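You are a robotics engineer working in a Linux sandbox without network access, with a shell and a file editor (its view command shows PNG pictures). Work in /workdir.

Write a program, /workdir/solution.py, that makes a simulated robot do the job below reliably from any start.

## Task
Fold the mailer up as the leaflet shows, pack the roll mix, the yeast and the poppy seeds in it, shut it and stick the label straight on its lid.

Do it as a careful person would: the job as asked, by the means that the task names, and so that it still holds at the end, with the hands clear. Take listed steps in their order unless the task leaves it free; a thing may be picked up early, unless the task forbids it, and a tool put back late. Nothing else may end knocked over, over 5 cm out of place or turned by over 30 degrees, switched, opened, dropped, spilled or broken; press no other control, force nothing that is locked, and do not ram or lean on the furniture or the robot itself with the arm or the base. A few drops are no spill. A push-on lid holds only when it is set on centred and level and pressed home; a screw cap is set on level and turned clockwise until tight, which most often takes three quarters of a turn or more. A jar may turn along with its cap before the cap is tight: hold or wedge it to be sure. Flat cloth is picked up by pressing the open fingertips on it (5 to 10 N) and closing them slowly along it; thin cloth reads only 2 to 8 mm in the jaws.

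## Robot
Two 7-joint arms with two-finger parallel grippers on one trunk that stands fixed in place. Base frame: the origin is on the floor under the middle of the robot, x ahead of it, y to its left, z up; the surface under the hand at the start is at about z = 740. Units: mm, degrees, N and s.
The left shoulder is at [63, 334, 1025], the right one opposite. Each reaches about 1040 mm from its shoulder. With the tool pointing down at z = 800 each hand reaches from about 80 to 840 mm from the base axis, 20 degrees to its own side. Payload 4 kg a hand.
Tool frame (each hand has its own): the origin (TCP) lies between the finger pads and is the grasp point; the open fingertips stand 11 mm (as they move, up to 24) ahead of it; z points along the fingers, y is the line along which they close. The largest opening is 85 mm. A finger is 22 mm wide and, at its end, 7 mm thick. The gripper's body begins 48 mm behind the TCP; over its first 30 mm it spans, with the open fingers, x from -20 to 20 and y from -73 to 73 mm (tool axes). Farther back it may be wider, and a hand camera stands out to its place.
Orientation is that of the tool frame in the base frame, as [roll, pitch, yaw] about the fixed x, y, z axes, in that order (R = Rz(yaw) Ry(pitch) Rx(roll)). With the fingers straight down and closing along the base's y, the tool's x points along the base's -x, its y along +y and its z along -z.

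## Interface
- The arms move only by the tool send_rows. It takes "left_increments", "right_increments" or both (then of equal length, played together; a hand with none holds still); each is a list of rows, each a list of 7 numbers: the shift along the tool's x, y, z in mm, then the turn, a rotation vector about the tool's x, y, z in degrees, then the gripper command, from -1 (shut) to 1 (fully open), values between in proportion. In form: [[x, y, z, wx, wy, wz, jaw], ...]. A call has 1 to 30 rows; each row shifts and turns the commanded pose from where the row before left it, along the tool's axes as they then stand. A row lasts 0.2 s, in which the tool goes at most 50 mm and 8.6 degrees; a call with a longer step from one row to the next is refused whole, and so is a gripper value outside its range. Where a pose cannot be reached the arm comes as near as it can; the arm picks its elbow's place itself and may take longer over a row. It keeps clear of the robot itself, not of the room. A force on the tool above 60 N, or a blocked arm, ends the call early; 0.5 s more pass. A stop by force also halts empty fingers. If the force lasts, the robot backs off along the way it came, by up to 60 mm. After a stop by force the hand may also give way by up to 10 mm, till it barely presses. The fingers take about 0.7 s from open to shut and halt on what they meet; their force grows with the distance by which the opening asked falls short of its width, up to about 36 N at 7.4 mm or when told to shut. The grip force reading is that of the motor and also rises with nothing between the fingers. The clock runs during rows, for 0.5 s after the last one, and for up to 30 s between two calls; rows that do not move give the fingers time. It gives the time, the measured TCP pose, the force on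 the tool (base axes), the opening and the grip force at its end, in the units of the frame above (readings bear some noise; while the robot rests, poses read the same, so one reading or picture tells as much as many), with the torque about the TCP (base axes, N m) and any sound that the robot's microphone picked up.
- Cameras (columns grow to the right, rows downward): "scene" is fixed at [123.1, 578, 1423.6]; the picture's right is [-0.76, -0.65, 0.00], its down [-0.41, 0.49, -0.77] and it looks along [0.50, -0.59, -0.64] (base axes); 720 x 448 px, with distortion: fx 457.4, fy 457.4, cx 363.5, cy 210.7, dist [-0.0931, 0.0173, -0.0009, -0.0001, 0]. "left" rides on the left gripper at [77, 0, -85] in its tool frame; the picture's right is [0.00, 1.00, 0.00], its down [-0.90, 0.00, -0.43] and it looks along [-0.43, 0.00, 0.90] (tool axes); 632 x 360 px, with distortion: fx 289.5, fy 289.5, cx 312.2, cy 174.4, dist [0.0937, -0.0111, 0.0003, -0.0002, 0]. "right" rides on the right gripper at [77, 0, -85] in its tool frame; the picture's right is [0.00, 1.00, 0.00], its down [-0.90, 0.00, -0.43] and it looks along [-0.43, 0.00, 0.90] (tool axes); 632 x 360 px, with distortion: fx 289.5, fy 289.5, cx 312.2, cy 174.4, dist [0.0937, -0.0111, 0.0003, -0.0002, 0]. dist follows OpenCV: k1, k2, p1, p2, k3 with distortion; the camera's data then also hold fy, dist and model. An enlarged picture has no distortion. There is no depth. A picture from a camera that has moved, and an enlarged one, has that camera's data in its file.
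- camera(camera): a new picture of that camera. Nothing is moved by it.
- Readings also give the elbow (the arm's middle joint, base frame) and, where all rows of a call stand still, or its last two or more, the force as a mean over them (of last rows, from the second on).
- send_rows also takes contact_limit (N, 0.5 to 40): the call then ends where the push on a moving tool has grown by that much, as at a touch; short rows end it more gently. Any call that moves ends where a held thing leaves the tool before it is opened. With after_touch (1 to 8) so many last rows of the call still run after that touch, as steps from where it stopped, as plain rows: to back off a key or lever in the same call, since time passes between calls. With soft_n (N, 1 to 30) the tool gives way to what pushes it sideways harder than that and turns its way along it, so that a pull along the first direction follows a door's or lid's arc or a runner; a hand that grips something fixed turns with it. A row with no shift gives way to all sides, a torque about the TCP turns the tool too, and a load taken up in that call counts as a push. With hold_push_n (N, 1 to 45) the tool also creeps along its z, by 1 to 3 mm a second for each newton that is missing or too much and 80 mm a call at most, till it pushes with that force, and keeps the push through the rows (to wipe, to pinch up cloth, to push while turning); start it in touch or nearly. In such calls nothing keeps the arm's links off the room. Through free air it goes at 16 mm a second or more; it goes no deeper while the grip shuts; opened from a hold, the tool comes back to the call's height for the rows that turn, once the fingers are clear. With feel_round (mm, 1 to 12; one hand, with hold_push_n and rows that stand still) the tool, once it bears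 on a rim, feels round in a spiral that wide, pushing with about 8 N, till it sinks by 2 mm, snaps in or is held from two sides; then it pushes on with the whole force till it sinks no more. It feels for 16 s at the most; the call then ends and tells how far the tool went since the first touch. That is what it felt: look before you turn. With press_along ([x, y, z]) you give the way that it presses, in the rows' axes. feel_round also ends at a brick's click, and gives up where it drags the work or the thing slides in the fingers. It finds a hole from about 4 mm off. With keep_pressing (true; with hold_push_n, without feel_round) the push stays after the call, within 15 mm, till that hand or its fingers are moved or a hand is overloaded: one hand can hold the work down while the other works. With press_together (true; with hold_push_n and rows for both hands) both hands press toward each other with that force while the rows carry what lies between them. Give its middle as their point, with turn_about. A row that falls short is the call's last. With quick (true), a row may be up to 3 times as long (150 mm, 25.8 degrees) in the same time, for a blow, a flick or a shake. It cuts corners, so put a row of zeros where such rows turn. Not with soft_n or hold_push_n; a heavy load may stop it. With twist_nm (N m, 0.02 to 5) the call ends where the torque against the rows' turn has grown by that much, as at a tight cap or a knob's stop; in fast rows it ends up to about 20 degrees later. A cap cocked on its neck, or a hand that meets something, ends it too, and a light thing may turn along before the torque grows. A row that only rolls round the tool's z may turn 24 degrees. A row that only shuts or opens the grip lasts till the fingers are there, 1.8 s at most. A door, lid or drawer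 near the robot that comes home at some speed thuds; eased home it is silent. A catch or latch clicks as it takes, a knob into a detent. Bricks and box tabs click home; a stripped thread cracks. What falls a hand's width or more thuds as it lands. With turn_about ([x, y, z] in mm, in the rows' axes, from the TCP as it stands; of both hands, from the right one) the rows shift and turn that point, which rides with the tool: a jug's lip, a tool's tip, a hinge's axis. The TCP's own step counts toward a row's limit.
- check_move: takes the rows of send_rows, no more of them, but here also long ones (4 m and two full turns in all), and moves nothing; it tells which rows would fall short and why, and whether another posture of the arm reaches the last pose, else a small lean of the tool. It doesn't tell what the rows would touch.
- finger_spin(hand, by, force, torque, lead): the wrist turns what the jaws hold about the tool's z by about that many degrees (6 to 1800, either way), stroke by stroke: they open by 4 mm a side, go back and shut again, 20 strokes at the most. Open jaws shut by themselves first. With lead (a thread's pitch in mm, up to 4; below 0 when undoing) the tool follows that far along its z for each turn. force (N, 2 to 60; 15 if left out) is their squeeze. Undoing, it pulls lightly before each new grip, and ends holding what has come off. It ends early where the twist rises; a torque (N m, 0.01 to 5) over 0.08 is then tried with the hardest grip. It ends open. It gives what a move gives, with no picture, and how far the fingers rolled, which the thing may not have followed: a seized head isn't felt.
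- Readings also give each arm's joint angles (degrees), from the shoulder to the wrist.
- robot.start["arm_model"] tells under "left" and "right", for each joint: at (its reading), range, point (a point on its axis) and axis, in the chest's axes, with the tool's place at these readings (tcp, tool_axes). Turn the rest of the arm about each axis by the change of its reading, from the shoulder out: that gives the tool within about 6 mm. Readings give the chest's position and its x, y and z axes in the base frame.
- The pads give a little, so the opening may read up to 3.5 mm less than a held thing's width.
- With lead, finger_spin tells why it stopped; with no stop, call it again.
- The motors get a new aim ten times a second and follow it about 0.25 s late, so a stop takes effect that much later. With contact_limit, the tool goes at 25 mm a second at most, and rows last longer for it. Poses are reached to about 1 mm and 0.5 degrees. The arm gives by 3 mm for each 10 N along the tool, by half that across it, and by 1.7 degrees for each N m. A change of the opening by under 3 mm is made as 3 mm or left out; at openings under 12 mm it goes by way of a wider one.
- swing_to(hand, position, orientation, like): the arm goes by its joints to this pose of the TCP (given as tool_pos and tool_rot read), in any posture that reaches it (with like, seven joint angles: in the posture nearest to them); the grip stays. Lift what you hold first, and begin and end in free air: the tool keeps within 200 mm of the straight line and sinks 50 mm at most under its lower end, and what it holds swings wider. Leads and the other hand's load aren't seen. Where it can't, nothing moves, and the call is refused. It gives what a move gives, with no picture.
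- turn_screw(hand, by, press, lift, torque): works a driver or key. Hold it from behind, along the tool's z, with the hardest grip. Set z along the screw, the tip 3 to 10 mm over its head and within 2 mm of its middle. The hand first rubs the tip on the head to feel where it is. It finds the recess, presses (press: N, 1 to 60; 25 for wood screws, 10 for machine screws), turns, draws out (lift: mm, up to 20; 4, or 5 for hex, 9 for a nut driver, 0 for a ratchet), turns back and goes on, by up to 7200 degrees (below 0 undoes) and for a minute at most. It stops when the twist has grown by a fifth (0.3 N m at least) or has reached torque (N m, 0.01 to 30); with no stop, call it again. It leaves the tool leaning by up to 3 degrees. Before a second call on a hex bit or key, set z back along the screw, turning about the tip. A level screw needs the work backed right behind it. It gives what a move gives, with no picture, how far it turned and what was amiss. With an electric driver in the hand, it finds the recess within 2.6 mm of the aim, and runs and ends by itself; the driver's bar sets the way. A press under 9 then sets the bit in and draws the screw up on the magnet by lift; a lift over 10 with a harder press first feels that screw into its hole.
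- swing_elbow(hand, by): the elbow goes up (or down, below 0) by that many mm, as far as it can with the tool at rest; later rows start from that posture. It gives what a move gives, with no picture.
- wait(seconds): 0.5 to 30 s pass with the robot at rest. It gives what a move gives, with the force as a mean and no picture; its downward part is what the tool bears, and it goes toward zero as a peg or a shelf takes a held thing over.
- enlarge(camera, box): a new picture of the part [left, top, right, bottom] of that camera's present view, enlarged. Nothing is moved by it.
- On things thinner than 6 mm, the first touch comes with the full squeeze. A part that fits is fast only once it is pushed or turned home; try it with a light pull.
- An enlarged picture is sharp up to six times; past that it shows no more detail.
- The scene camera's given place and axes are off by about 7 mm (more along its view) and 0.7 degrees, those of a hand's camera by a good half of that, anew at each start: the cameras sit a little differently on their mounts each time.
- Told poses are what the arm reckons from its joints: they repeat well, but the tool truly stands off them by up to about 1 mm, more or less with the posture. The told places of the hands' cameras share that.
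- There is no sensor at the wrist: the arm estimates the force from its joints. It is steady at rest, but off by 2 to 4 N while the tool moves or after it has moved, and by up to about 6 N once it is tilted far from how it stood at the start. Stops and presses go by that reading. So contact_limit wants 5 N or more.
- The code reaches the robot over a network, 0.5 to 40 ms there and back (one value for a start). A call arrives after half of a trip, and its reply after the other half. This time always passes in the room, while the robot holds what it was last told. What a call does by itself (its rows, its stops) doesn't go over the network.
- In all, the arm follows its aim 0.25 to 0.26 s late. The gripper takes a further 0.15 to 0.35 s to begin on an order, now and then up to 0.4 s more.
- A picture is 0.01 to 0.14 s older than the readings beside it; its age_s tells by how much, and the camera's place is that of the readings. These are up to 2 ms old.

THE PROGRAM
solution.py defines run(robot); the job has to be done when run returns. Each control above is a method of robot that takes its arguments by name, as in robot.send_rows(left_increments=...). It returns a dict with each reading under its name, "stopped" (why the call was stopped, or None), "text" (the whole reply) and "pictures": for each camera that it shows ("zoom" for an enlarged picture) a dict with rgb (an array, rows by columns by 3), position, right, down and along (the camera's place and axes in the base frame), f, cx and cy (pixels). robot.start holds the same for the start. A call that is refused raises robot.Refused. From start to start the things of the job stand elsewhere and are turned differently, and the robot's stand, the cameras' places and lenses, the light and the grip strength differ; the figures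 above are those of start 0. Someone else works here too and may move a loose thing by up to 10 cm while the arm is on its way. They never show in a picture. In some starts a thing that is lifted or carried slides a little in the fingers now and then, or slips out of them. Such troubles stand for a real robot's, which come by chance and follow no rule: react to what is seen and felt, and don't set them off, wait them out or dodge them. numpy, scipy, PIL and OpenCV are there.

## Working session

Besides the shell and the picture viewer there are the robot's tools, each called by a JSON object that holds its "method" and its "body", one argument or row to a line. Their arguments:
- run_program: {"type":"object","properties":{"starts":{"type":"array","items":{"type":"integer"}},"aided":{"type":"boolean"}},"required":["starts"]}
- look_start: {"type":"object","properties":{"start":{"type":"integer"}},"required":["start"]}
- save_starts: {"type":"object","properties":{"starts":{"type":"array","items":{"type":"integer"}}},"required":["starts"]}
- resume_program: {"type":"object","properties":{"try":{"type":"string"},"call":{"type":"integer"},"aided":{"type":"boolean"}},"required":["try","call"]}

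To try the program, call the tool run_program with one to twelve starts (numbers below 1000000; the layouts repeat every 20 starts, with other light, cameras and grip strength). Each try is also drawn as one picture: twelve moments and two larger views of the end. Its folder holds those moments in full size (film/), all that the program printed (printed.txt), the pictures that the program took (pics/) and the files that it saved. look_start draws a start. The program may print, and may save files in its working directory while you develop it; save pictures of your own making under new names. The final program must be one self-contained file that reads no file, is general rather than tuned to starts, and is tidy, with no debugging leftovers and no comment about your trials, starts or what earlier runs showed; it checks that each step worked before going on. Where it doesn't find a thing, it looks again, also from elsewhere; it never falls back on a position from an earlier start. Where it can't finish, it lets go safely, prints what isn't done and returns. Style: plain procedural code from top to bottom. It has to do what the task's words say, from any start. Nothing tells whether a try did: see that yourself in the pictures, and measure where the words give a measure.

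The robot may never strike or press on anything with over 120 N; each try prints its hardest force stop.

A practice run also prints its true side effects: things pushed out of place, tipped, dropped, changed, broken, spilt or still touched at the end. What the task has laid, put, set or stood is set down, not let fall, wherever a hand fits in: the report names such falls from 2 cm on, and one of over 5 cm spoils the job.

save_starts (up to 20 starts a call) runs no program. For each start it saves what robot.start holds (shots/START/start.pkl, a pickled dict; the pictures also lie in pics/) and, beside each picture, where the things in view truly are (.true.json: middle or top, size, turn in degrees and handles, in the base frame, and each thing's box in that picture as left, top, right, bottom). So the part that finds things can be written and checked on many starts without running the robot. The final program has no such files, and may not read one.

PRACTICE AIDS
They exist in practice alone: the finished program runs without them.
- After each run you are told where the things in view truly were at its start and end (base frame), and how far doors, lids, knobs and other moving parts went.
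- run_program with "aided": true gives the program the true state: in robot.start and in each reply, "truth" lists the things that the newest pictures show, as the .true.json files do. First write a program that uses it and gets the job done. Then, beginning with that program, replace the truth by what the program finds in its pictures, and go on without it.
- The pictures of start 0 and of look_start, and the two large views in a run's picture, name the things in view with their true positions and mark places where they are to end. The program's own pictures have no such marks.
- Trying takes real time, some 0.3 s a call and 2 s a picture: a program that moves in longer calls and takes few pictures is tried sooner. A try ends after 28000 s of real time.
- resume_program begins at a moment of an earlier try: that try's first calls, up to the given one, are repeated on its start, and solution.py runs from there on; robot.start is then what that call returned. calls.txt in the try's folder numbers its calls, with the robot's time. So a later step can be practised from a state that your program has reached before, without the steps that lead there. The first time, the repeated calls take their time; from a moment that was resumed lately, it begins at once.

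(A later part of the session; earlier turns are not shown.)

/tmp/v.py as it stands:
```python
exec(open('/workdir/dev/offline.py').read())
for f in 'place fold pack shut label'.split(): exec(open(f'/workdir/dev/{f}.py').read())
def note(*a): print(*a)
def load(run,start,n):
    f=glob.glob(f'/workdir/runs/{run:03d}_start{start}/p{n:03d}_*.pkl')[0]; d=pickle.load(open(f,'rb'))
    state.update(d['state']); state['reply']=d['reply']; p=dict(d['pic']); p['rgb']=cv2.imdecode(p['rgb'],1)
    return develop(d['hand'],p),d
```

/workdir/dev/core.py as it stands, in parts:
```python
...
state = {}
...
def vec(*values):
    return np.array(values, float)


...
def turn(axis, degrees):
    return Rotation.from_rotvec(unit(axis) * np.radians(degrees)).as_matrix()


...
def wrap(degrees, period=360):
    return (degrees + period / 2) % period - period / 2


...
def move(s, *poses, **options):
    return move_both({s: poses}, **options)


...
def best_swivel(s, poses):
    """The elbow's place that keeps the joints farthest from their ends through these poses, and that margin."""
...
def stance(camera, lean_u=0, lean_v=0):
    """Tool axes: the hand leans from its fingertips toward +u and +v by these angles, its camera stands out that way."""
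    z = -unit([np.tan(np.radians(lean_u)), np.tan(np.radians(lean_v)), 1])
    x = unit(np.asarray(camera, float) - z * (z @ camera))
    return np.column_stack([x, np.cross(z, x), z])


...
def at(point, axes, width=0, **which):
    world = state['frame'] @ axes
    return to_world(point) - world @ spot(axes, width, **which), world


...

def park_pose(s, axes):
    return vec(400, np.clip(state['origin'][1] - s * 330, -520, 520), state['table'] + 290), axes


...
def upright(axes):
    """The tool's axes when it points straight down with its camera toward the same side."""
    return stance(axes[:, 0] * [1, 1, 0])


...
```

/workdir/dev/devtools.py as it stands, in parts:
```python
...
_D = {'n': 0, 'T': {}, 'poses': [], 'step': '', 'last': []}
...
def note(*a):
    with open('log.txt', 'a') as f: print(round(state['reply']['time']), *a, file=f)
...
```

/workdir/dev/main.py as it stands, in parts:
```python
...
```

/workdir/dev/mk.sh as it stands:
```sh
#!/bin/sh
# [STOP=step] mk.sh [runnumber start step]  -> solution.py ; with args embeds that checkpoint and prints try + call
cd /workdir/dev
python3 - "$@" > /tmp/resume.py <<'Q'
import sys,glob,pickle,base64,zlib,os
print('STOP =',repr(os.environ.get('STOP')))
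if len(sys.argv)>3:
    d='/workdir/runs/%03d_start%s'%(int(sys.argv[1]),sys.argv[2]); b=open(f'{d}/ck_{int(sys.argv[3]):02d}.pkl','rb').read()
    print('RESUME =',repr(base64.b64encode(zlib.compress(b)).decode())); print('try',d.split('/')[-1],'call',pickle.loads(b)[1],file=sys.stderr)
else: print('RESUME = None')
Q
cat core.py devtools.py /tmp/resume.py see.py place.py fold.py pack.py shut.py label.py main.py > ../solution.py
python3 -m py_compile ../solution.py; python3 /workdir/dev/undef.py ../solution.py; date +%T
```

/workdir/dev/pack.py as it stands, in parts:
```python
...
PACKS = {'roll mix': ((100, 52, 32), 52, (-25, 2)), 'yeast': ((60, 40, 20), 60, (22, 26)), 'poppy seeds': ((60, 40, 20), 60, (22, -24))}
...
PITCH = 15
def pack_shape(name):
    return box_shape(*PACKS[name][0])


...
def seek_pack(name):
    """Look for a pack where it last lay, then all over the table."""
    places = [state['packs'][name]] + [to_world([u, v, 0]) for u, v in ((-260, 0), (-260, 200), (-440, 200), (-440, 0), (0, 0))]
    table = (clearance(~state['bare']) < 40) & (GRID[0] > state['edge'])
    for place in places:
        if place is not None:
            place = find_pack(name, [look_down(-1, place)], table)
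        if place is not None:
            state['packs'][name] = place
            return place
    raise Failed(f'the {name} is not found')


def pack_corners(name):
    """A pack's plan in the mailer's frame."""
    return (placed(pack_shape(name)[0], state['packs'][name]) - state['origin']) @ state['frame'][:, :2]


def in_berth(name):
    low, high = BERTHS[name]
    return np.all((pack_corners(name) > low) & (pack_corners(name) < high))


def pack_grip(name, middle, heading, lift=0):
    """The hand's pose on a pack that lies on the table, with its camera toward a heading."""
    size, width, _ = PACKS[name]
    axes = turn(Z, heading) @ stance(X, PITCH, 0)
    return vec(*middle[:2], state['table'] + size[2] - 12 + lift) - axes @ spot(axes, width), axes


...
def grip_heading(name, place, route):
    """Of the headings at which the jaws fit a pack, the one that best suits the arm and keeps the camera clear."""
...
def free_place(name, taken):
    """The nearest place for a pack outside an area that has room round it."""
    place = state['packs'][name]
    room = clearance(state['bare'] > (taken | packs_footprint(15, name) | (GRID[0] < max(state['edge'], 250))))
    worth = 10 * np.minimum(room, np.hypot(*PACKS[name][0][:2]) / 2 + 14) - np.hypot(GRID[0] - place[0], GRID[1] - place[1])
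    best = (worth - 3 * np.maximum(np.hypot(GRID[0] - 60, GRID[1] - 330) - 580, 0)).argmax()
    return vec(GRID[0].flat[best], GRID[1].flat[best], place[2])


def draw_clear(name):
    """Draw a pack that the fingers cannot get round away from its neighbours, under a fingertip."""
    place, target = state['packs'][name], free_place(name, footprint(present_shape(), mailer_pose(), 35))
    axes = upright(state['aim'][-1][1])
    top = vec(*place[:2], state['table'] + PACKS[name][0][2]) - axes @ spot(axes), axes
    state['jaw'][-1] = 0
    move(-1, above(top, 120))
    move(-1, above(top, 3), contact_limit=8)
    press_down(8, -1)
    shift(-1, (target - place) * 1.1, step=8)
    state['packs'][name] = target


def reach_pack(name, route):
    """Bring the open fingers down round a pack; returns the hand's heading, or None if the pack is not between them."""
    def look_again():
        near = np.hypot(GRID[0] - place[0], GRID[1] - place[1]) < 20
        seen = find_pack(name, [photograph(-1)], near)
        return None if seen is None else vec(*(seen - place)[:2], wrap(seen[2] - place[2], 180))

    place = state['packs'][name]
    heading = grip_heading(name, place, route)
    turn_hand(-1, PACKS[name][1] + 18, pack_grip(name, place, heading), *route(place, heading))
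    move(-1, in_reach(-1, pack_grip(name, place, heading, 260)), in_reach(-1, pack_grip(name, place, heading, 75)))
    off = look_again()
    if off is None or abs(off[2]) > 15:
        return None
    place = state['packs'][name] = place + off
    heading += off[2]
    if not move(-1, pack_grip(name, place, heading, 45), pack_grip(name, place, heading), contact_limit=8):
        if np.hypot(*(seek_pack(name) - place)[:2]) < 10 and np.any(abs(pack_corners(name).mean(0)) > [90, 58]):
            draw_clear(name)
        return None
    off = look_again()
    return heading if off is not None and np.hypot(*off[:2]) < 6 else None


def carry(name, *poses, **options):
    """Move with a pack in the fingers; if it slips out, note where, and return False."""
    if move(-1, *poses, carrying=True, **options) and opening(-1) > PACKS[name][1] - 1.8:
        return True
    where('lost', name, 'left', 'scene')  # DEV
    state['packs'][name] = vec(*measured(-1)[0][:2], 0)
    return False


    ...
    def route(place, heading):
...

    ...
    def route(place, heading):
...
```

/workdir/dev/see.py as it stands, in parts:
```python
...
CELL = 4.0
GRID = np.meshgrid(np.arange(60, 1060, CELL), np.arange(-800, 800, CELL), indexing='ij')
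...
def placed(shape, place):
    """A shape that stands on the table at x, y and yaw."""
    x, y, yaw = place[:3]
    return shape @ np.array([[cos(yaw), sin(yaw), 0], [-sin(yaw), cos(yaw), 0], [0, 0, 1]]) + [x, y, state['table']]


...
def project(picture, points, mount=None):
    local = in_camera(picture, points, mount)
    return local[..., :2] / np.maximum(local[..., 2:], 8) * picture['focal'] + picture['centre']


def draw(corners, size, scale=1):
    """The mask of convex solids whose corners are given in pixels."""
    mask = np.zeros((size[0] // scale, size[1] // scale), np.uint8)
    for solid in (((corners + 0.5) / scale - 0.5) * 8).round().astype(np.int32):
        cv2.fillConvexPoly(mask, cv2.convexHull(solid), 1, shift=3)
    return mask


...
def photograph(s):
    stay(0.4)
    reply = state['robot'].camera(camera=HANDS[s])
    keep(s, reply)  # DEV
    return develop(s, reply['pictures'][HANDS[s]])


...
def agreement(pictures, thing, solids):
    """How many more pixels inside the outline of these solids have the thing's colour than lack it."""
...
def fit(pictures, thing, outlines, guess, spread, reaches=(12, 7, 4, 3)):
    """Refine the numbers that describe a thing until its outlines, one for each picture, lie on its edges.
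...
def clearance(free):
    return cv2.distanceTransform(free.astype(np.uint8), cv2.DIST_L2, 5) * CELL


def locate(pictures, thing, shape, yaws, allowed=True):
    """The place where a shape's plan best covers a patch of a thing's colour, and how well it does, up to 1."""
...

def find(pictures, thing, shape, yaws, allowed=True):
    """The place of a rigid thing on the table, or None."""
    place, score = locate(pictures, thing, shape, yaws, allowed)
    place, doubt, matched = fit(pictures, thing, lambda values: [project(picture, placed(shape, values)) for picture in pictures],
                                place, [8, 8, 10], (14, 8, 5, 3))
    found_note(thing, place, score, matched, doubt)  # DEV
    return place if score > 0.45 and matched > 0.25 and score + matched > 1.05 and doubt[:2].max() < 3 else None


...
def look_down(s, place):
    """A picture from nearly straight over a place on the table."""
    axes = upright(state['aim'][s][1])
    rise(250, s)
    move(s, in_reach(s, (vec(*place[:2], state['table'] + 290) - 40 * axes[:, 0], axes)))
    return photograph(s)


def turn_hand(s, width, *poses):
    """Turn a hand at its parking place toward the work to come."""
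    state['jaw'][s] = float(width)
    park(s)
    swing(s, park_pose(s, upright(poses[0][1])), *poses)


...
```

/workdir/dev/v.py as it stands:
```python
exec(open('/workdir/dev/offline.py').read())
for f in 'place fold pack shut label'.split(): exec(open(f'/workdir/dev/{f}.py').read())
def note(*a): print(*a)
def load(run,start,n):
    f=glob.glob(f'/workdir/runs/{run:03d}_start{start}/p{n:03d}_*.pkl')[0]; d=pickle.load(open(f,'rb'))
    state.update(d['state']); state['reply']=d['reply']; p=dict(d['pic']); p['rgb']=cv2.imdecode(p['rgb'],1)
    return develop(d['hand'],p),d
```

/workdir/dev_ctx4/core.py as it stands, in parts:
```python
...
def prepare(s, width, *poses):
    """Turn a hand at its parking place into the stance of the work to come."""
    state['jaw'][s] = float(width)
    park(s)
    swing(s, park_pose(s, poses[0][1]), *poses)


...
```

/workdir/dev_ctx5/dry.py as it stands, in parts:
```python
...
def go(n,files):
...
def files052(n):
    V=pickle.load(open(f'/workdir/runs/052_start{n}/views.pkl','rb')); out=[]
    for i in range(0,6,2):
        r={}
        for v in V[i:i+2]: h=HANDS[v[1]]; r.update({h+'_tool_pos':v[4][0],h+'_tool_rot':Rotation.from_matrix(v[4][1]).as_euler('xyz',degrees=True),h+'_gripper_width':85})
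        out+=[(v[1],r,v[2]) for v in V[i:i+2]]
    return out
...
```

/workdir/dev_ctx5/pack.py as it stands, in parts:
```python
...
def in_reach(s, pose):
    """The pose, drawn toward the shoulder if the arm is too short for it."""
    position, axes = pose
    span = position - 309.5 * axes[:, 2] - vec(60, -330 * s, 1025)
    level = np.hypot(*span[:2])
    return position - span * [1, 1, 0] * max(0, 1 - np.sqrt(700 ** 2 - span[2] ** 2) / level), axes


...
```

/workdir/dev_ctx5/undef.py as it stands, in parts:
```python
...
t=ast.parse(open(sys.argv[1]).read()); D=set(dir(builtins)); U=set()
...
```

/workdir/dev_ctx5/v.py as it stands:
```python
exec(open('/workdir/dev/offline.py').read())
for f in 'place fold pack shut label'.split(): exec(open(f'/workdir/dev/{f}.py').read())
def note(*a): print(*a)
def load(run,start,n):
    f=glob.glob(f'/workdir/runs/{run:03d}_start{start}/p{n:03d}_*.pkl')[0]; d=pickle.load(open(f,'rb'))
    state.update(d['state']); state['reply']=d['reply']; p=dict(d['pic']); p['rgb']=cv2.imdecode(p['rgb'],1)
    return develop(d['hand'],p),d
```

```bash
    note('grip', name, round(heading), opening(-1), state['reply']['left_grip_force'])  # DEV
    return carry(name, pack_grip(name, place, heading, 10), step=5) and carry(name, *route(place, heading), step=30)


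def set_down(name, lift):
    """Lower a pack that is so high over the floor until it stands, and let go of it; returns False if it meets something first."""
    start = state['aim'][-1]
    move(-1, above(start, -lift - 1), step=5, contact_limit=6, carrying=True)
    log('laid')  # DEV
    if opening(-1) > PACKS[name][1] - 1.8 and start[0][2] - measured(-1)[0][2] < lift - 14:
        return not carry(name, start, step=15)
    state['packs'][name] = vec(*(start[0] + start[1] @ spot(start[1], PACKS[name][1]))[:2], 0)
    set_jaw(-1, PACKS[name][1] + 6)
    return True


def set_aside(name, taken):
    """Move a pack to the nearest free place outside an area."""
    def route(place, heading):
        return [pack_grip(name, middle, heading, 40) for middle in (place, free_place(name, taken))]

    for attempt in range(5):
        seek_pack(name)
        if name not in packs_within(taken):
            return
        if pick_up(name, route):
            check(set_down(name, 40), f'the {name} cannot be set down')
    raise Failed(f'the {name} cannot be moved out of the way')


def watch_tray():
    """The right hand's camera keeps the tray in view while the left hand packs it."""
    move(1, (to_world([215, -20, 265]), upright(state['aim'][1][1])))
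    if not look(1):
        view(1)
        move(1, (to_world([215, -20, 265]), state['aim'][1][1]))


def put_in(name):
    u, v = PACKS[name][2]

    def route(place, heading):
        """The hand turns well away from the lid's wing, or above the walls if the pack lies in or by the tray."""
        home, lies = packing_heading(), to_mailer(vec(*place[:2], 0))
        if lies[0] > -190 and lies[1] < 70:
            return [pack_grip(name, place, heading, 74), pack_grip(name, to_world([min(lies[0], u), v, 0]), home, 74)]
        aside, beside = to_world([min(lies[0], -290), lies[1], 0]), to_world([-290, v, 0])
        return [pack_grip(name, place, heading, 40)] + [
            pack_grip(name, aside + (beside - aside) * k, heading + (home - heading) * k, 40) for k in np.linspace(0, 1, 6)]

    for attempt in range(8):
        seek_pack(name)
        if in_berth(name):
            return
        if not pick_up(name, route):
            continue
        for _ in range(3):
            watch_tray()
            over = [to_world([min(max(tip(-1)[0], -190), u), v, 0]), to_world([u, v, 0])]
            if not carry(name, *[pack_grip(name, point, packing_heading(), 74) for point in over], step=30) or set_down(name, 71):
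                break
        else:
            raise Failed(f'the {name} does not go down into the tray')
    raise Failed(f'the {name} cannot be put into the tray')


def push_roll_mix():
    """Slide the roll mix to the left, with the tray held, to make room for the small packs."""
    axes = stance(-Y, 0, -PITCH)
    for _ in range(3):
        if pack_corners('roll mix')[:, 0].max() < -21:
            return
        set_to_work(-1, 'rim', 0, at([22, 2, 16], axes))
        move(-1, at([24, 2, 160], axes), at([24, 2, 60], axes))
        check(move(-1, at([24, 2, 16], axes), contact_limit=8), 'there is no room for a finger beside the roll mix')
        move(-1, at([-15.5, 2, 16], axes), at([0, 2, 16], axes), step=10)
        release()
        state['packs']['roll mix'] = vec(*to_world([-52, 2, 0])[:2], 0)
        watch_tray()
        seek_pack('roll mix')
    raise Failed('the roll mix does not slide aside')


def pack(name):
    release()
    park(-1)
    if state['aim'][1][1][:, 0] @ state['frame'][:, 0] < 0.9:
        turn_hand(1, 62, hold_pose(1, 'rim'))
    watch_tray()
    put_in(name)
    if name == 'roll mix':
        push_roll_mix()
    where('packed', name, 'left')  # DEV
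E
cat > shut.py <<'E'


# ---------------------------------------------------------------- shutting

def fold_wing(s):
    """Wipe a wing of the upright lid round its crease and squeeze it against the lid."""
    axes, wing = stance(X * s, 55 * s, 0), HANDS[s] + ' wing'

    def pad(u, v, z=112, width=42):
        return at([u * s, v, z], axes, width, pad=Y, lead=-X * s)

    set_to_work(s, 'rim', 42, pad(126, 78), pad(56, 33))
    expect(20, {wing: 95})
    move(s, pad(190, 78, 180), pad(160, 78))
    move(s, *[pad(87 + 40 * cos(a) + 1.5 * sin(a), 66 - 40 * sin(a) + 1.5 * cos(a)) for a in range(-15, 91, 15)], step=10)
    move(s, pad(75, 28), pad(64, 32.5), pad(56, 33), step=8)
    state['jaw'][s] = 13
    move(s, pad(56, 47.5, width=13), step=5)
    stay(8)
    log(f'squeezed {opening(s)}', HANDS[s])  # DEV
    set_jaw(s, 42)
    move(s, pad(64, 32.5), pad(75, 28), pad(100, 26), pad(150, 26, 170), step=14)
    move(s, pad(170, 0, 220))
    view(s)
    check(angle_of(wing) > 55, f'the {wing} springs back too far')
    expect(0, {wing: 96})


def fold_tuck():
    """Pinch the tuck flap and bend it forward, but not so far that it loses its spring."""
    def pinch(angle, u=52):
        tuck, lid = angle * 7 / 8, -angle / 8
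        return at([u, 59 - 114.7 * sin(lid) - 28 * sin(tuck), 59.7 + 114.7 * cos(lid) + 28 * cos(tuck)],
                  turn(X, tuck) @ stance(X, 78, 0))

    set_to_work(1, 'rim', 36, pinch(0, 130), pinch(0), pinch(72))
    first = np.clip(angle_of('tuck'), 0, 40)
    move(1, above(pinch(first, 160), 40), pinch(first, 130))
    move(1, pinch(first), step=20)
    set_jaw(1, 0)
    log(f'tuck pinched {opening(1)}')  # DEV
    check(opening(1) > 1.4, 'the tuck flap is not between the fingers')
    expect(12, {'tuck': 30})
    move(1, *[pinch(a) for a in np.linspace(first, 72, 10)[1:]], step=10)
    stay(6)
    check(opening(1) > 1.4, 'the tuck flap has slipped from the fingers')
    move(1, *[pinch(a) for a in range(64, 39, -8)], step=10)
    set_jaw(1, 24)
    move(1, pinch(40, 150), step=20)
    expect(8, {'tuck': 39})
    expect(3, {'lid': 0})
    view(1)


def shut_lid():
    """One finger brings the lid down while the other one pushes the tuck flap in behind the front wall."""
    axes = stance(X, 0, -18)

    def on_lid(angle, out):
        return at([0, 59 - out * sin(angle) + 1.5 * cos(angle), 59.7 + out * cos(angle) + 1.5 * sin(angle)], axes, 76, pad=-Y)

    def front(v, z, width=76):
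        return at([0, v, z], axes, width, pad=Y)

    set_to_work(1, 'rim', 76, on_lid(-14, 110), front(-74, 42))
    expect(15, {'lid': 70, 'tuck': 80})
    move(1, at([150, 60, 260], axes), above(on_lid(-14, 110), 90))
    move(1, on_lid(-14, 110), *[on_lid(a, np.interp(a, [0, 30, 72], [110, 100, 88])) for a in range(0, 73, 8)], step=14)
    log('lid down', 'right')  # DEV
    for v in (-98, -78, -68, -58, -48):
        move(1, front(v, 64.5), step=5)
    log(f'in{v}', 'right')  # DEV
    for width in (68, 60, 50):
        state['jaw'][1] = width
        move(1, front(-48, 64.5, width), step=2)
    log(f'w{width}', 'right')  # DEV
    move(1, front(-72, 64.5, 50), front(-74, 52, 50), step=5)
    move(1, front(-74, 42, 50), step=3)
    log('home', 'right')  # DEV
    stay(8)
    release()
    expect(10, {'lid': 90, 'tuck': 90})
    park(-1)
    view(1)
    log('alone', 'right', snap=True)  # DEV
    check(angle_of('lid') > 76, 'the lid does not stay shut')
    expect(0, {'lid': 90, 'tuck': 90, 'left wing': 90, 'right wing': 90})
E
cat > label.py <<'E'


# ---------------------------------------------------------------- the label

LABEL_SIDE = 95
FEEDER_TOP = 75
# Where the fingertips pinch the label, in its own frame, and where it goes, in the mailer's.
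LABEL_CORNER = vec(30, -41, 0)
LABEL_PLACE = vec(22, 2, 61.5)
# How it droops from a pinch at that corner: its middle's shift, its tilt about u and v, and its turn.
DROOP = vec(6, -3, -17, -21, -13, 1.5)


def find_label(pictures, height=FEEDER_TOP, allowed=True):
    """The place of the label where it lies level at a height; its front is the side toward the robot."""
    return find(pictures, 'label', box_shape(LABEL_SIDE, LABEL_SIDE, height, height - 0.5), range(-135, -45, 5), allowed)


def seek_label():
    for place in [state['feeder']] + [vec(x, y) for x, y in ((500, -250), (680, -250), (680, -430), (500, -430))]:
        if place is not None:
            place = find_label([look_down(1, place)])
        if place is not None:
            state['feeder'] = place
            return place
    raise Failed('the label is not found')


def label_on_lid():
    """The middle of the label on the lid, in the mailer's frame, and its turn; or None."""
    place = find_label([look_down(-1, state['origin'])], LABEL_PLACE[2] - 1, footprint(present_shape(), mailer_pose()))
    return None if place is None else vec(*to_mailer(vec(*place[:2], 0))[:2], wrap(place[2] - mailer_pose()[2], 90))


def label_grip(heading, pitch=6):
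    """Tool axes in the label's frame for a level pinch that comes from its front right."""
    z = vec(0, cos(pitch), -sin(pitch))
    return turn(Z, heading) @ np.column_stack([X, np.cross(z, X), z])


def on_feeder(place, heading, back=0, up=0):
    axes = turn(Z, place[2]) @ label_grip(heading)
    return placed(LABEL_CORNER + Z * (FEEDER_TOP - 1 + up), place) - axes @ (spot(axes) + Z * back), axes


def push_box(s, toward, distance):
    """Push the shut box across the table with the tips of the open fingers."""
    axes, half = stance(-toward, *(-8 * toward[:2])), abs(toward @ vec(99.5, 60.5, 0))

    def pose(gone, height):
        return at(toward * (gone - half) + Z * height, axes, 85, lead=toward)

    park(-s)
    prepare(s, 85, pose(-25, 25), pose(distance, 25))
    move(s, pose(-25, 130), pose(-25, 75))
    check(move(s, pose(-25, 25), contact_limit=10), 'there is no room for the fingers beside the box')
    move(s, pose(distance, 25), step=15)
    move(s, pose(distance - 15, 25), pose(distance - 15, 130))
    set_mailer(*to_world(toward * distance)[:2], mailer_pose()[2])
    view(s)


def make_room_for_label():
    """The level hand needs the box well ahead of the robot and clear of the feeder."""
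    goal = vec(560, seek_label()[1] + 400)
    for s, toward, axis in ((1, -X, 1), (-1, Y, 0)):
        if state['origin'][axis] < goal[axis] - 10:
            push_box(s, toward, goal[axis] - state['origin'][axis])
    check(np.all(state['origin'][:2] > goal - 25), 'the box is not where the label can be laid on it')


def take_label():
    """Pinch the label's free corner and peel it off the feeder; returns the hand's heading in the label's frame."""
    place = seek_label()

    def way(heading):
        return [on_feeder(place, heading, 50, 150), on_feeder(place, heading, 50), on_feeder(place, heading),
                at(LABEL_PLACE + LABEL_CORNER, label_grip(heading, 16)), at(LABEL_PLACE + LABEL_CORNER + Z * 100, label_grip(heading))]

    def worth(heading):
        wrist = min((position - 309.5 * axes[:, 2])[0] for position, axes in way(heading))
        return min(best_swivel(1, way(heading))[1], (wrist - 140) / 4, 12) - abs(heading - 65) / 10

    heading = max(range(35, 100, 5), key=worth)
    note('heading', heading, worth(heading))  # DEV
    state['jaw'][1] = 26
    swing(1, *way(heading))
    move(1, on_feeder(place, heading, 50, -4))
    move(1, on_feeder(place, heading), step=10)
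    set_jaw(1, 0)
    move(1, on_feeder(place, heading, 0, 90), step=5)
    where('lifted', 'label', 'right', 'scene')  # DEV
    return heading


def hanging_label(corner):
    """How far the label in the right hand hangs from where it should, along u and v and in its turn."""
    picture, pinch = photograph(-1), tip(1)

    def sheet(values):
        droop = cv2.Rodrigues(np.radians([*(DROOP[3:5] + values[4:]), 0]))[0] @ turn(Z, DROOP[5])
        points = (box_shape(LABEL_SIDE, LABEL_SIDE, 0.2) @ droop.T + DROOP[:3] - corner) @ turn(Z, values[2]).T
        return (points + pinch + values[[0, 1, 3]]) @ state['frame'].T + state['origin']

    guess = max((vec(u, v, twist, 0, 0, 0) for u in (-10, 0, 10) for v in (-10, 0, 10) for twist in range(-30, 31, 6)),
                key=lambda values: agreement([picture], 'label', sheet(values)))
    values, _, matched = fit([picture], 'label', lambda values: [project(picture, sheet(values))], guess, [8, 8, 6, 1, 2, 2], (16, 8, 5, 3))
    note(f'hanging {values} m={matched:.2f}')  # DEV
    check(matched > 0.4, 'the label is not seen in the fingers')
    return values[:3]


def lay_label():
    """Lower the label by its corner till it lies on the lid, tack its middle down and draw the fingers out."""
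    def held(u, v, z, pitch=6):
        return at(LABEL_PLACE + corner + [u, v, z], label_grip(heading, pitch))

    watch, tacking = at([-60, 0, 130], stance(X, -55, 0)), stance(X, -20, 0)
    park(1)
    prepare(-1, 0, watch, at(LABEL_PLACE, tacking))
    if label_on_lid() is not None:
        return
    park(-1)
    corner, heading = LABEL_CORNER, take_label()
    move(-1, above(watch, 100), watch)
    move(1, held(-7, 7, 100), step=15, angle=4)
    for _ in range(3):
        move(1, held(-7, 7, 70), step=6, angle=2)
        stay(1)
        u, v, twist = hanging_label(corner)
        where('hang', 'label', 'left')  # DEV
        if np.hypot(u, v) < 3 and abs(twist) < 1.5:
            break
        corner, heading = corner - turn(Z, -twist) @ vec(u, v, 0), heading - twist
    move(1, *[held(*step) for step in ((-7, 7, 45), (-5, 4, 35, 9), (-3, 2, 25, 12), (-2, 0, 15, 15), (-2, -1, 10, 16))], step=3)
    where('laid', 'label', 'left')  # DEV
    move(-1, at(LABEL_PLACE + Z * 28, tacking), at(LABEL_PLACE + Z * 8, tacking))
    press_down(12, -1)
    set_jaw(1, 16)
    back = -label_grip(heading, 0)[:2, 2]
    move(1, held(*back * 6, 16, 16), held(*back * 40, 16, 16), step=3)
    move(1, held(*back * 80, 120))
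    rise(100, -1)
    park(1)
    check(label_on_lid() is not None, 'the label is not on the lid')


def press_label():
    """Press the label on all over."""
    axes = stance(X)
    state['jaw'][-1] = 0
    label = label_on_lid()
    check(label is not None, 'the label is not on the lid')
    for u in (0, -32, 32):
        for v in (0, -32, 32):
            point = vec(*label[:2], LABEL_PLACE[2]) + turn(Z, label[2]) @ vec(u, v, 0)
            move(-1, at(point + Z * 12, axes))
            move(-1, at(point - Z * 12, axes), step=3, contact_limit=8)
            stay(0.6)
            rise(75, -1)
    view(-1)
    label = label_on_lid()
    note('label', label)  # DEV
    where('end', 'label', 'left')  # DEV
    log('end', 'left', 'scene', snap=True)  # DEV
    check(label is not None and abs(label[2]) < 5, 'the label is not straight on the lid')
    park(-1)
E
cat > main.py <<'E'


# ---------------------------------------------------------------- the job

STEPS = (('find the things', survey),
         ('bring the blank into place', place_blank),
         ('break the creases of the front and back walls', break_creases),
         ('fold up the back wall', fold_back_wall),
         ('fold up the front wall', fold_front_wall),
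         ('fold in the left ears', fold_ears, -1),
         ('fold in the right ears', fold_ears, 1),
         ('fold up and lock the right side', fold_side, 1),
         ('make room on the left', make_room_on_left),
         ('fold up and lock the left side', fold_side, -1),
         ('pack the roll mix', pack, 'roll mix'),
         ('pack the yeast', pack, 'yeast'),
         ('pack the poppy seeds', pack, 'poppy seeds'),
         ('fold the left wing', fold_wing, -1),
         ('fold the right wing', fold_wing, 1),
         ('fold the tuck flap', fold_tuck),
         ('shut the lid', shut_lid),
         ('bring the box into place for the label', make_room_for_label),
         ('lay the label on the lid', lay_label),
         ('press the label on straight', press_label))


def let_go():
    """Set down what a hand carries, open the fingers and take the hands up and out of the way."""
    state.update(hold=None, aim={s: measured(s) for s in HANDS})
    for s in HANDS:
        try:
            if opening(s) > max(state['jaw'][s] + 1, 35):
                shift(s, -Z * 100, contact_limit=6, carrying=True)
            set_jaw(s, np.clip(opening(s) + 14, 24, 85))
            rise(250, s)
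            move(s, (state['aim'][s][0], upright(state['aim'][s][1])))
            park(s)
        except (Failed, state['robot'].Refused) as trouble:
            print(f'The {HANDS[s]} hand could not be taken clear: {trouble}.')


def run(robot):
    begin(robot)
    for index, (what, step, *arguments) in enumerate(STEPS):
        if skip_step(index, step, arguments): continue  # DEV
        for _ in range(3):
            try:
                step(*arguments)
                break
            except (Failed, robot.Refused) as trouble:
                print(f'Could not {what}: {trouble}.')
                failed_note()  # DEV
                let_go()
        else:
            print('Not done: ' + '; '.join(what for what, *_ in STEPS[index:]) + '.')
            return
    print('The mailer is folded, packed, shut and labelled.')
E
python3 - <<'E'
s=open('devtools.py').read()
s=s[:s.index('def dev_run')]+'''def skip_step(index, step, arguments):
    name = f"{index:02d}{step.__name__}"
    if RESUME:
        import zlib
        first, n, saved = _pickle.loads(zlib.decompress(_b64.b64decode(RESUME)))
        if index < first: return True
        if index == first: state.update(saved); state['robot'] = Counted(state['robot'], n); _D['n'] = 500
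    elif index == 0:
        start = state['robot'].start; state['robot'] = Counted(state['robot'], 0); state['aided'] = 'truth' in start
        state['scene'] = {k: v for k, v in start['pictures']['scene'].items() if k != 'rgb'}
    _pickle.dump(_D['poses'], open('poses.pkl', 'wb'))
    if STOP and index > int(STOP): return True
    _pickle.dump((index, state['robot'].n, {k: v for k, v in state.items() if k not in ('robot', 'reply')}), open(f'ck_{index:02d}.pkl', 'wb'))
    _D['step'] = name; note('==', name, *arguments)
def failed_note():
    note('FAILED', [l.strip() for l in _tb.format_exc().splitlines() if l.startswith('  File') or 'Failed' in l or 'Refused' in l][-5:])
    if 'origin' in state: log('failed', 'scene', 'left', 'right', snap=True)
'''
open('devtools.py','w').write(s)
s=open('mk.sh').read()
s=s.replace('echo "def run(robot): dev_run(robot, [f for f, _ in STEPS])" >> ../solution.py; ','').replace("ck_{sys.argv[3]}.pkl","ck_{int(sys.argv[3]):02d}.pkl")
open('mk.sh','w').write(s)
E
./mk.sh; cat dry.py
```

```text
01:07:31
import sys,os,pickle,warnings; os.chdir('/tmp')
src=open('/workdir/solution.py').read(); exec(src); exec(open('/workdir/dev/layouts.py').read())
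class Fake:
    class Refused(Exception): pass
    def __init__(r,start): r.start=dict(start); r.rep={k:v for k,v in start.items() if k!='pictures'}; r.rep.update(stopped=None,text='heard: click click')
    def put(r,n,p,R):
        r.rep=dict(r.rep); r.rep[n+'_tool_pos']=p; r.rep[n+'_tool_rot']=Rotation.from_matrix(R).as_euler('xyz',degrees=True)
    def send_rows(r,**k):
        for s,n in HANDS.items():
            p,R=state['aim'][s]
            for row in k[n+'_increments']:
                assert np.linalg.norm(row[:3])<=50 and np.linalg.norm(row[3:6])<=8.6 and -1<=row[6]<=1
                p=p+R@row[:3]; R=R@Rotation.from_rotvec(row[3:6],degrees=True).as_matrix()
            if any(any(row[:6]) for row in k[n+'_increments']):
                m=best_swivel(s,[(p,R)])[1]; key=(_D['step'],n[0]); REACH[key]=min(REACH.get(key,99),m)
            r.put(n,p,R); r.rep[n+'_gripper_width']=state['jaw'][s]+2.8
        r.rep['time']+=len(k['left_increments'])*.2+.5; return r.rep
    def swing_to(r,hand,position,like,orientation):
        r.put(hand,np.array(position),Rotation.from_euler('xyz',orientation,degrees=True).as_matrix()); r.rep['time']+=6; return r.rep
def go(n,files):
    global photograph,look,press_down,push,log,where,note,find_pack,find_label,REACH,keep
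    REACH={}; S=pickle.load(open(f'/workdir/shots/{n}/start.pkl','rb')); begin(Fake(S)); _D['poses']=[]
    out=[]; note=lambda *a: out.append(' '.join(map(str,a))) if a[0] in('goal','edge','heading','grip') else None
    log=where=lambda *a,**k:None; look=lambda *a:True; press_down=lambda *a:None; push=lambda s:vec(9*-s,9,-9)
    find_pack,find_label=FP,FL
    V=list(files)
    def photograph(s):
        if not V: return None
        reply,pic=V.pop([v[0] for v in V].index(s))[1:]; keepr=state['reply']; state['reply']=reply; p=develop(s,pic); state['reply']=keepr; return p
    for f,_ in STEPS:
        _D['step']=f.__name__; f()
        if f is survey:
            find_pack=lambda name,*a: state['packs'][name]; find_label=lambda *a: state['feeder']
    print(n,round(state['reply']['time']),' | '.join(o[:34] for o in out)); print('    ',{k:round(max(v,-99)) for k,v in REACH.items() if v<6})
FP,FL=find_pack,find_label
def files052(n):
    V=pickle.load(open(f'/workdir/runs/052_start{n}/views.pkl','rb')); out=[]
    for i in range(0,6,2):
        r={}
        for v in V[i:i+2]: h=HANDS[v[1]]; r.update({h+'_tool_pos':v[4][0],h+'_tool_rot':Rotation.from_matrix(v[4][1]).as_euler('xyz',degrees=True),h+'_gripper_width':85})
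        out+=[(v[1],r,v[2]) for v in V[i:i+2]]
    return out
if __name__=='__main__':
    for n in map(int,sys.argv[1:]): go(n,files052(n))
```

```bash
cd /workdir/dev; cat > sub.py <<'E'
def sub(f,a,b,c=1):
    f='/workdir/dev/'+f; s=open(f).read(); assert s.count(a)>=1,(f,a); open(f,'w').write(s.replace(a,b) if c==0 else s.replace(a,b,c))
E
python3 - <<'E'
from sub import sub
sub('pack.py',"""    table = (clearance(~state['bare']) < 40) & (GRID[0] > state['edge'])
""","")
sub('pack.py',"[look_down(-1, place)], table)","[look_down(-1, place)], state['bare'] & (GRID[0] > state['edge']))")
sub('see.py',"score > 0.45 and matched > 0.25 and score + matched > 1.05","score > 0.5 and matched > 0.25 and score + matched > 1.05")
sub('pack.py',"""def in_berth(name):""","""def in_tray(name):
    return np.all(abs(pack_corners(name).mean(0)) < [90, 58])


def in_berth(name):""")
sub('pack.py',"np.any(abs(pack_corners(name).mean(0)) > [90, 58])","not in_tray(name)")
sub('pack.py',"turn_hand(-1, PACKS[name][1] + 18,","turn_hand(-1, PACKS[name][1] + (8 if in_tray(name) else 18),")
sub('pack.py',"axes = stance(-Y, 0, -PITCH)","axes = stance(-Y, -8, -PITCH)")
sub('pack.py',"at([24, 2, 160], axes), at([24, 2, 60], axes)","at([22, 2, 160], axes), at([22, 2, 60], axes)")
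sub('pack.py',"at([24, 2, 16], axes)","at([22, 2, 16], axes)")
sub('pack.py',"at([-15.5, 2, 16], axes)","at([-13, 2, 16], axes)")
sub('pack.py',"for attempt in","for _ in",0)
s=open('dry.py').read()
a=s.index("    for f,_ in STEPS:"); b=s.index("    print(n,round")
s=s[:a]+'''    global hanging_label,label_on_lid
    hanging_label=lambda c: vec(0,0,0)
    def label_on_lid(): return vec(22,2,0) if any(o.startswith('heading') for o in out) else None
    def fp(name,*a):
        p=state['packs'][name]
        return vec(*p[:2],-90*(name!='roll mix')) if in_tray(name) else p
    for _,f,*args in STEPS:
        _D['step']=f.__name__+''.join(map(str,args)); f(*args)
        if f is survey:
            find_pack=fp; find_label=lambda *a: state['feeder']
'''+s[b:]
s=s.replace("o[:34]","o[:24]")
open('dry.py','w').write(s)
E
./mk.sh; python3 dry.py 1 3 8 11 2>&1 | tail -12
cat > /tmp/t.py <<'E'
exec(open('/workdir/dev/v.py').read())
def found_note(thing, place, score, matched, doubt): print(thing,place-g,round(score,2),round(matched,2),doubt)
for s,n,k in ((2,27,'roll mix'),(2,33,'yeast'),(8,45,'roll mix'),(8,57,'poppy seeds'),(11,47,'poppy seeds'),(16,29,'roll mix')):
    p,d=load(53,s,n); t=d['truth'][k]; state['table']+=74; g=vec(*t['centre'][:2],t['yaw'])
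    find_pack(k,[p],np.hypot(GRID[0]-g[0],GRID[1]-g[1])<20)
E
python3 /tmp/t.py
```

```text
01:08:29
<string>:634: RuntimeWarning: overflow encountered in multiply
1 975 edge 182.0 | goal [410.  90. -90.] pi | grip poppy seeds -172 59 | grip roll mix -245 51.8  | grip yeast -173 59.8 0.0 | grip poppy seeds -270 59 | heading 65 12.0
     {('fold_ears-1', 'l'): 0, ('fold_ears1', 'r'): 5, ('fold_side-1', 'l'): -1, ('packpoppy seeds', 'l'): 2, ('make_room_for_label', 'l'): 5, ('lay_label', 'r'): 0}
3 960 edge 310.0 | goal [455.  45. -90.] pi | grip roll mix -196 51.8  | grip roll mix -180 51.8  | grip yeast -112 59.8 0.0 | grip poppy seeds -215 59 | heading 75 11.0
     {}
8 1009 edge 262.0 | goal [410.  10. -90.] pi | grip roll mix 73 51.8 0. | grip yeast -29 59.8 0.0 | grip roll mix -180 51.8  | grip yeast -270 59.8 0.0 | grip poppy seeds -183 59 | heading 65 12.0
     {('fold_ears-1', 'l'): 0, ('fold_ears1', 'r'): 0, ('packpoppy seeds', 'l'): 2}
11 1004 edge 310.0 | goal [455. 130. -90.] pi | grip roll mix -195 51.8  | grip yeast -206 59.8 0.0 | grip roll mix -180 51.8  | grip yeast -270 59.8 0.0 | grip poppy seeds -223 59 | heading 65 12.0
     {('fold_side-1', 'l'): 1, ('lay_label', 'r'): -99}
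roll mix [-5.9 17.2 33.7] 0.26 0.08 [0.5 0.4 1. ]
yeast [  -1.8    3.8 -175.8] 0.7 0.38 [0.4 0.4 1. ]
roll mix [  -6.9   17.  -156.2] 0.28 0.2 [0.9 0.8 1.4]
poppy seeds [-15.4   4.5 154.9] 0.55 0.15 [0.5 0.6 1.6]
poppy seeds [-1.3  1.5  6.8] 0.61 0.33 [0.4 0.4 1.2]
roll mix [ -6.4  -8.4 -21.5] 0.35 0.09 [0.6 0.5 1.4]
```

```bash
cd /workdir/dev; python3 - <<'E'
from sub import sub
sub('see.py',"return cv2.distanceTransform(free.astype(np.uint8), cv2.DIST_L2, 5) * CELL","return np.minimum(cv2.distanceTransform(free.astype(np.uint8), cv2.DIST_L2, 5), 500) * CELL")
sub('see.py','''def find(pictures, thing, shape, yaws, allowed=True):
    """The place of a rigid thing on the table, or None."""
    place, score = locate(pictures, thing, shape, yaws, allowed)
    place, doubt, matched = fit(pictures, thing, lambda values: [project(picture, placed(shape, values)) for picture in pictures],
                                place, [8, 8, 10], (14, 8, 5, 3))
''','''def fit_place(pictures, thing, shape, guess, reaches):
    return fit(pictures, thing, lambda place: [project(picture, placed(shape, place)) for picture in pictures], guess, [8, 8, 10], reaches)


def find(pictures, thing, shape, yaws, allowed=True):
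    """The place of a rigid thing on the table, or None."""
    place, score = locate(pictures, thing, shape, yaws, allowed)
    place, doubt, matched = fit_place(pictures, thing, shape, place, (14, 8, 5, 3))
''')
s=open('pack.py').read()
a=s.index('    def look_again():'); b=s.index('def carry(')
s=s[:a]+'''    place = state['packs'][name]
    heading = grip_heading(name, place, route)
    turn_hand(-1, PACKS[name][1] + (8 if in_tray(name) else 18), pack_grip(name, place, heading), *route(place, heading))
    move(-1, in_reach(-1, pack_grip(name, place, heading, 260)), in_reach(-1, pack_grip(name, place, heading, 75)))
    closer = find_pack(name, [photograph(-1)], np.hypot(GRID[0] - place[0], GRID[1] - place[1]) < 20)
    if closer is None or abs(wrap(closer[2] - place[2], 180)) > 15:
        return None
    heading += wrap(closer[2] - place[2], 180)
    place = state['packs'][name] = closer
    if not move(-1, pack_grip(name, place, heading, 45), pack_grip(name, place, heading), contact_limit=8):
        if np.hypot(*(seek_pack(name) - place)[:2]) < 10 and not in_tray(name):
            draw_clear(name)
        return None
    seen, _, matched = fit_place([photograph(-1)], name, pack_shape(name), place, (16, 10, 8))
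    found_note(name, seen, 0, matched, seen[:2] - place[:2])  # DEV
    return heading if matched > 0.15 and np.hypot(*(seen - place)[:2]) < 6 else None


'''+s[b:]
open('pack.py','w').write(s)
E
./mk.sh
cat > /tmp/t.py <<'E'
exec(open('/workdir/dev/v.py').read())
for s,n,k in ((2,27,'roll mix'),(2,33,'yeast'),(8,45,'roll mix'),(8,57,'poppy seeds'),(11,47,'poppy seeds'),(16,29,'roll mix')):
    p,d=load(53,s,n); t=d['truth'][k]; state['table']+=74; g=vec(*t['centre'][:2],t['yaw'])
    out=[]
    for off in (0,4,-9,15,-25,60):
        v,db,m=fit_place([p],k,pack_shape(k),g+[off,0,0],(16,10,8))
        a=agreement([p],k,placed(pack_shape(k),g+[off,0,0]))/(draw(project(p,placed(pack_shape(k),g+[off,0,0])),p['seen'].shape)*p['seen']).sum()
        out.append(f'{off}:{v[0]-g[0]:.1f} m{m:.2f} a{a:.2f}')
    print(k,*out,sep=' | ')
E
python3 /tmp/t.py; cat > /tmp/t2.py <<'E'
import sys; sys.argv=['x']
exec(open('/workdir/dev/dry.py').read().replace("key=(_D['step'],n[0]);","key=(_D['step'],n[0]); m<-2 and print(key,round(m),p,R[:,2]);"))
go(11,files052(11))
E
python3 /tmp/t2.py | cut -c1-150
```

```text
01:09:06
roll mix | 0:1.7 m0.55 a0.23 | 4:1.7 m0.55 a0.25 | -9:-7.0 m0.24 a0.05 | 15:13.6 m0.08 a0.09 | -25:-8.6 m0.08 a-0.24 | 60:58.7 m0.27 a-0.59
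yeast | 0:-0.2 m0.52 a0.89 | 4:-0.2 m0.52 a0.81 | -9:-0.2 m0.52 a0.54 | 15:15.0 m0.00 a0.54 | -25:-25.0 m0.00 a-0.15 | 60:60.0 m0.00 a-0.62
roll mix | 0:0.5 m0.55 a0.16 | 4:0.5 m0.54 a0.14 | -9:-9.5 m0.23 a0.00 | 15:1.7 m0.38 a-0.05 | -25:-9.1 m0.10 a-0.27 | 60:52.0 m0.23 a-0.76
poppy seeds | 0:-1.0 m0.53 a0.57 | 4:-1.0 m0.51 a0.48 | -9:-7.6 m0.37 a0.35 | 15:14.4 m0.13 a0.20 | -25:-22.8 m0.12 a-0.18 | 60:57.6 m0.29 a-0.80
poppy seeds | 0:1.4 m0.53 a0.64 | 4:1.4 m0.53 a0.65 | -9:-1.2 m0.32 a0.31 | 15:16.2 m0.13 a0.37 | -25:-16.9 m0.10 a-0.26 | 60:59.4 m0.25 a-0.71
roll mix | 0:-0.2 m0.53 a0.37 | 4:-0.2 m0.53 a0.37 | -9:-11.1 m0.27 a0.20 | 15:14.3 m0.12 a0.20 | -25:-11.2 m0.27 a-0.15 | 60:52.9 m0.32 a-0.40Traceback (most recent call last):
  File "/tmp/t2.py", line 3, in <module>
    go(11,files052(11))
    ~~^^^^^^^^^^^^^^^^^
  File "<string>", line 37, in go
  File "<string>", line 877, in place_blank
  File "<string>", line 1322, in set_aside
  File "<string>", line 1292, in pick_up
  File "<string>", line 1276, in reach_pack
  File "<string>", line 651, in fit_place
  File "<string>", line 593, in fit
  File "<string>", line 651, in <lambda>
  File "<string>", line 473, in project
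  File "<string>", line 468, in in_camera
TypeError: 'NoneType' object is not subscriptable
```

```bash
cd /workdir/dev; cat > /tmp/t.py <<'E'
exec(open('/workdir/dev/v.py').read())
for s,n,k in ((2,27,'roll mix'),(2,33,'yeast'),(8,45,'roll mix'),(8,57,'poppy seeds'),(11,47,'poppy seeds'),(16,29,'roll mix'),(13,29,'roll mix'),(11,29,'roll mix')):
    p,d=load(53,s,n); t=d['truth'][k]; state['table']+=74; g=vec(*t['centre'][:2],t['yaw'])
    offs=np.arange(-48,49,3); a=[agreement([p],k,placed(pack_shape(k),g+[o,0,0])) for o in offs]
    m=draw(project(p,placed(pack_shape(k),g)),p['seen'].shape)*p['seen']>0
    print(k,offs[np.argmax(a)],round(max(a)),np.percentile(p['light'][m],[10,50,90]),np.percentile(p['red'][m]-state['card'][-1][0],[10,50,90])*100)
E
python3 /tmp/t.py
```

```text
roll mix 3 8388 [4.6 5.1 5.3] [-13.3 -11.9  -0.1]
yeast 0 13252 [4.  4.6 4.9] [ 5.   7.7 11.8]
roll mix 0 4702 [4.5 5.  5.3] [-13.3 -11.5   0.3]
poppy seeds 0 7697 [4.  4.3 4.6] [-47.  -37.1 -14.7]
poppy seeds 0 8401 [4.3 4.5 4.8] [-46.3 -38.2 -18. ]
roll mix 0 10900 [4.7 5.2 5.4] [-13.6 -12.   -2.1]
roll mix 3 22359 [4.8 5.4 5.5] [-17.1 -13.2  -0.5]
roll mix 0 8706 [4.7 5.2 5.4] [-14.1 -11.5  -0.6]
```

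```bash
cd /workdir/dev; python3 - <<'E'
from sub import sub
sub('see.py','''def fit_place(pictures, thing, shape, guess, reaches):
    return fit(pictures, thing, lambda place: [project(picture, placed(shape, place)) for picture in pictures], guess, [8, 8, 10], reaches)


''','')
sub('see.py',"fit_place(pictures, thing, shape, place, (14, 8, 5, 3))","""fit(pictures, thing, lambda values: [project(picture, placed(shape, values)) for picture in pictures],
                                place, [8, 8, 10], (14, 8, 5, 3))""")
sub('pack.py','''    seen, _, matched = fit_place([photograph(-1)], name, pack_shape(name), place, (16, 10, 8))
    found_note(name, seen, 0, matched, seen[:2] - place[:2])  # DEV
    return heading if matched > 0.15 and np.hypot(*(seen - place)[:2]) < 6 else None
''','''    picture, along = photograph(-1), turn(Z, heading)[:, 0]
    off = max(range(-48, 49, 3), key=lambda off: agreement([picture], name, placed(pack_shape(name), place + along * off)))
    note('between', off)  # DEV
    return heading if abs(off) <= 6 else None
''')
sub('dry.py',"    global hanging_label,label_on_lid\n","    global hanging_label,label_on_lid,agreement\n    agreement=lambda p,n,sol: -np.linalg.norm(sol[0,[0,2]].mean(0)[:2]-state['packs'][n][:2])\n")
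E
./mk.sh; python3 /tmp/t2.py | cut -c1-150
```

```text
01:09:35
('lay_label', 'r') -180 [ 400.  -134.7 1030. ] [ 0.4  0.9 -0.1]
11 1004 edge 310.0 | goal [455. 130. -90.] pi | grip roll mix -195 51.8  | grip yeast -206 59.8 0.0 | grip roll mix -180 51.8  | grip yeast -270 59.8 
     {('fold_side-1', 'l'): 1, ('lay_label', 'r'): -99}
```

```bash
cd /workdir/dev; python3 - <<'E'
from sub import sub
sub('core.py','''def park_pose(s, axes):
    return vec(400, np.clip(state['origin'][1] - s * 330, -520, 520), state['table'] + 290), axes
''','''def park_pose(s, axes):
    return vec(400, np.clip(state['origin'][1] - s * 330, -520, 520), state['table'] + 290), upright(axes)
''')
sub('see.py',"park_pose(s, upright(poses[0][1]))","park_pose(s, poses[0][1])")
sub('main.py',"""            move(s, (state['aim'][s][0], upright(state['aim'][s][1])))
""","")
s=open('dry.py').read()
s=s.replace("""            if any(any(row[:6]) for row in k[n+'_increments']):
                m=best_swivel(s,[(p,R)])[1]; key=(_D['step'],n[0]); REACH[key]=min(REACH.get(key,99),m)""","""                if any(row[:6]) and (row is k[n+'_increments'][-1] or np.random.rand()<.25):
                    m=best_swivel(s,[(p,R)])[1]; key=(_D['step'],n[0]); REACH[key]=min(REACH.get(key,99),m)""")
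s=s.replace("' | '.join(o[:24] for o in out)","' | '.join(o[:24] for o in out if o[:4]!='grip')").replace("if v<6","if v<3")
open('dry.py','w').write(s)
E
./mk.sh; for n in 0 1 2 3 4 5 6 7 8 9 10 11; do (python3 dry.py $n 2>&1 | tail -3 > /tmp/dry$n.txt &) ; done; sleep 100; cat /tmp/dry?.txt /tmp/dry1?.txt; nproc
```

```text
01:09:51
0 1024 edge 358.0 | goal [503.  55. -90.] pi | heading 75 11.0
     {('fold_side1', 'r'): -99}
1 976 edge 182.0 | goal [410.  90. -90.] pi | heading 65 12.0
     {('fold_ears-1', 'l'): 0, ('fold_side-1', 'l'): -1, ('packpoppy seeds', 'l'): 2}
2 971 edge 262.0 | goal [410. -20. -90.] pi | heading 65 12.0
     {('fold_ears-1', 'l'): 1, ('fold_ears1', 'r'): -1}
3 961 edge 310.0 | goal [455.  45. -90.] pi | heading 75 11.0
     {}
4 959 edge 186.0 | goal [410.  20. -90.] pi | heading 65 12.0
     {('fold_ears-1', 'l'): -1, ('fold_ears1', 'r'): 1, ('packpoppy seeds', 'l'): 2}
5 931 edge 262.0 | goal [410.  35. -90.] pi | heading 65 12.0
     {('fold_ears-1', 'l'): -1, ('fold_ears1', 'r'): 1, ('packpoppy seeds', 'l'): 2}
6 935 edge 262.0 | goal [410.  30. -90.] pi | heading 70 11.5
     {('fold_ears-1', 'l'): -1, ('fold_ears1', 'r'): 1, ('packpoppy seeds', 'l'): 2}
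7 946 edge 310.0 | goal [455. -50. -90.] pi | heading 45 -2.0007820891
     {('lay_label', 'r'): -99}
8 1009 edge 262.0 | goal [410.  10. -90.] pi | heading 65 12.0
     {('fold_ears-1', 'l'): 0, ('fold_ears1', 'r'): 0, ('packpoppy seeds', 'l'): 2}
9 965 edge 262.0 | goal [410.  30. -90.] pi | heading 65 12.0
     {('fold_ears-1', 'l'): -1, ('fold_ears1', 'r'): 1, ('packpoppy seeds', 'l'): 2}
10 991 edge 206.0 | goal [410. -15. -90.] pi | heading 65 12.0
     {('fold_ears-1', 'l'): 0, ('fold_ears1', 'r'): -1}
11 1005 edge 310.0 | goal [455. 130. -90.] pi | heading 65 12.0
     {('fold_side-1', 'l'): 1}
2
```

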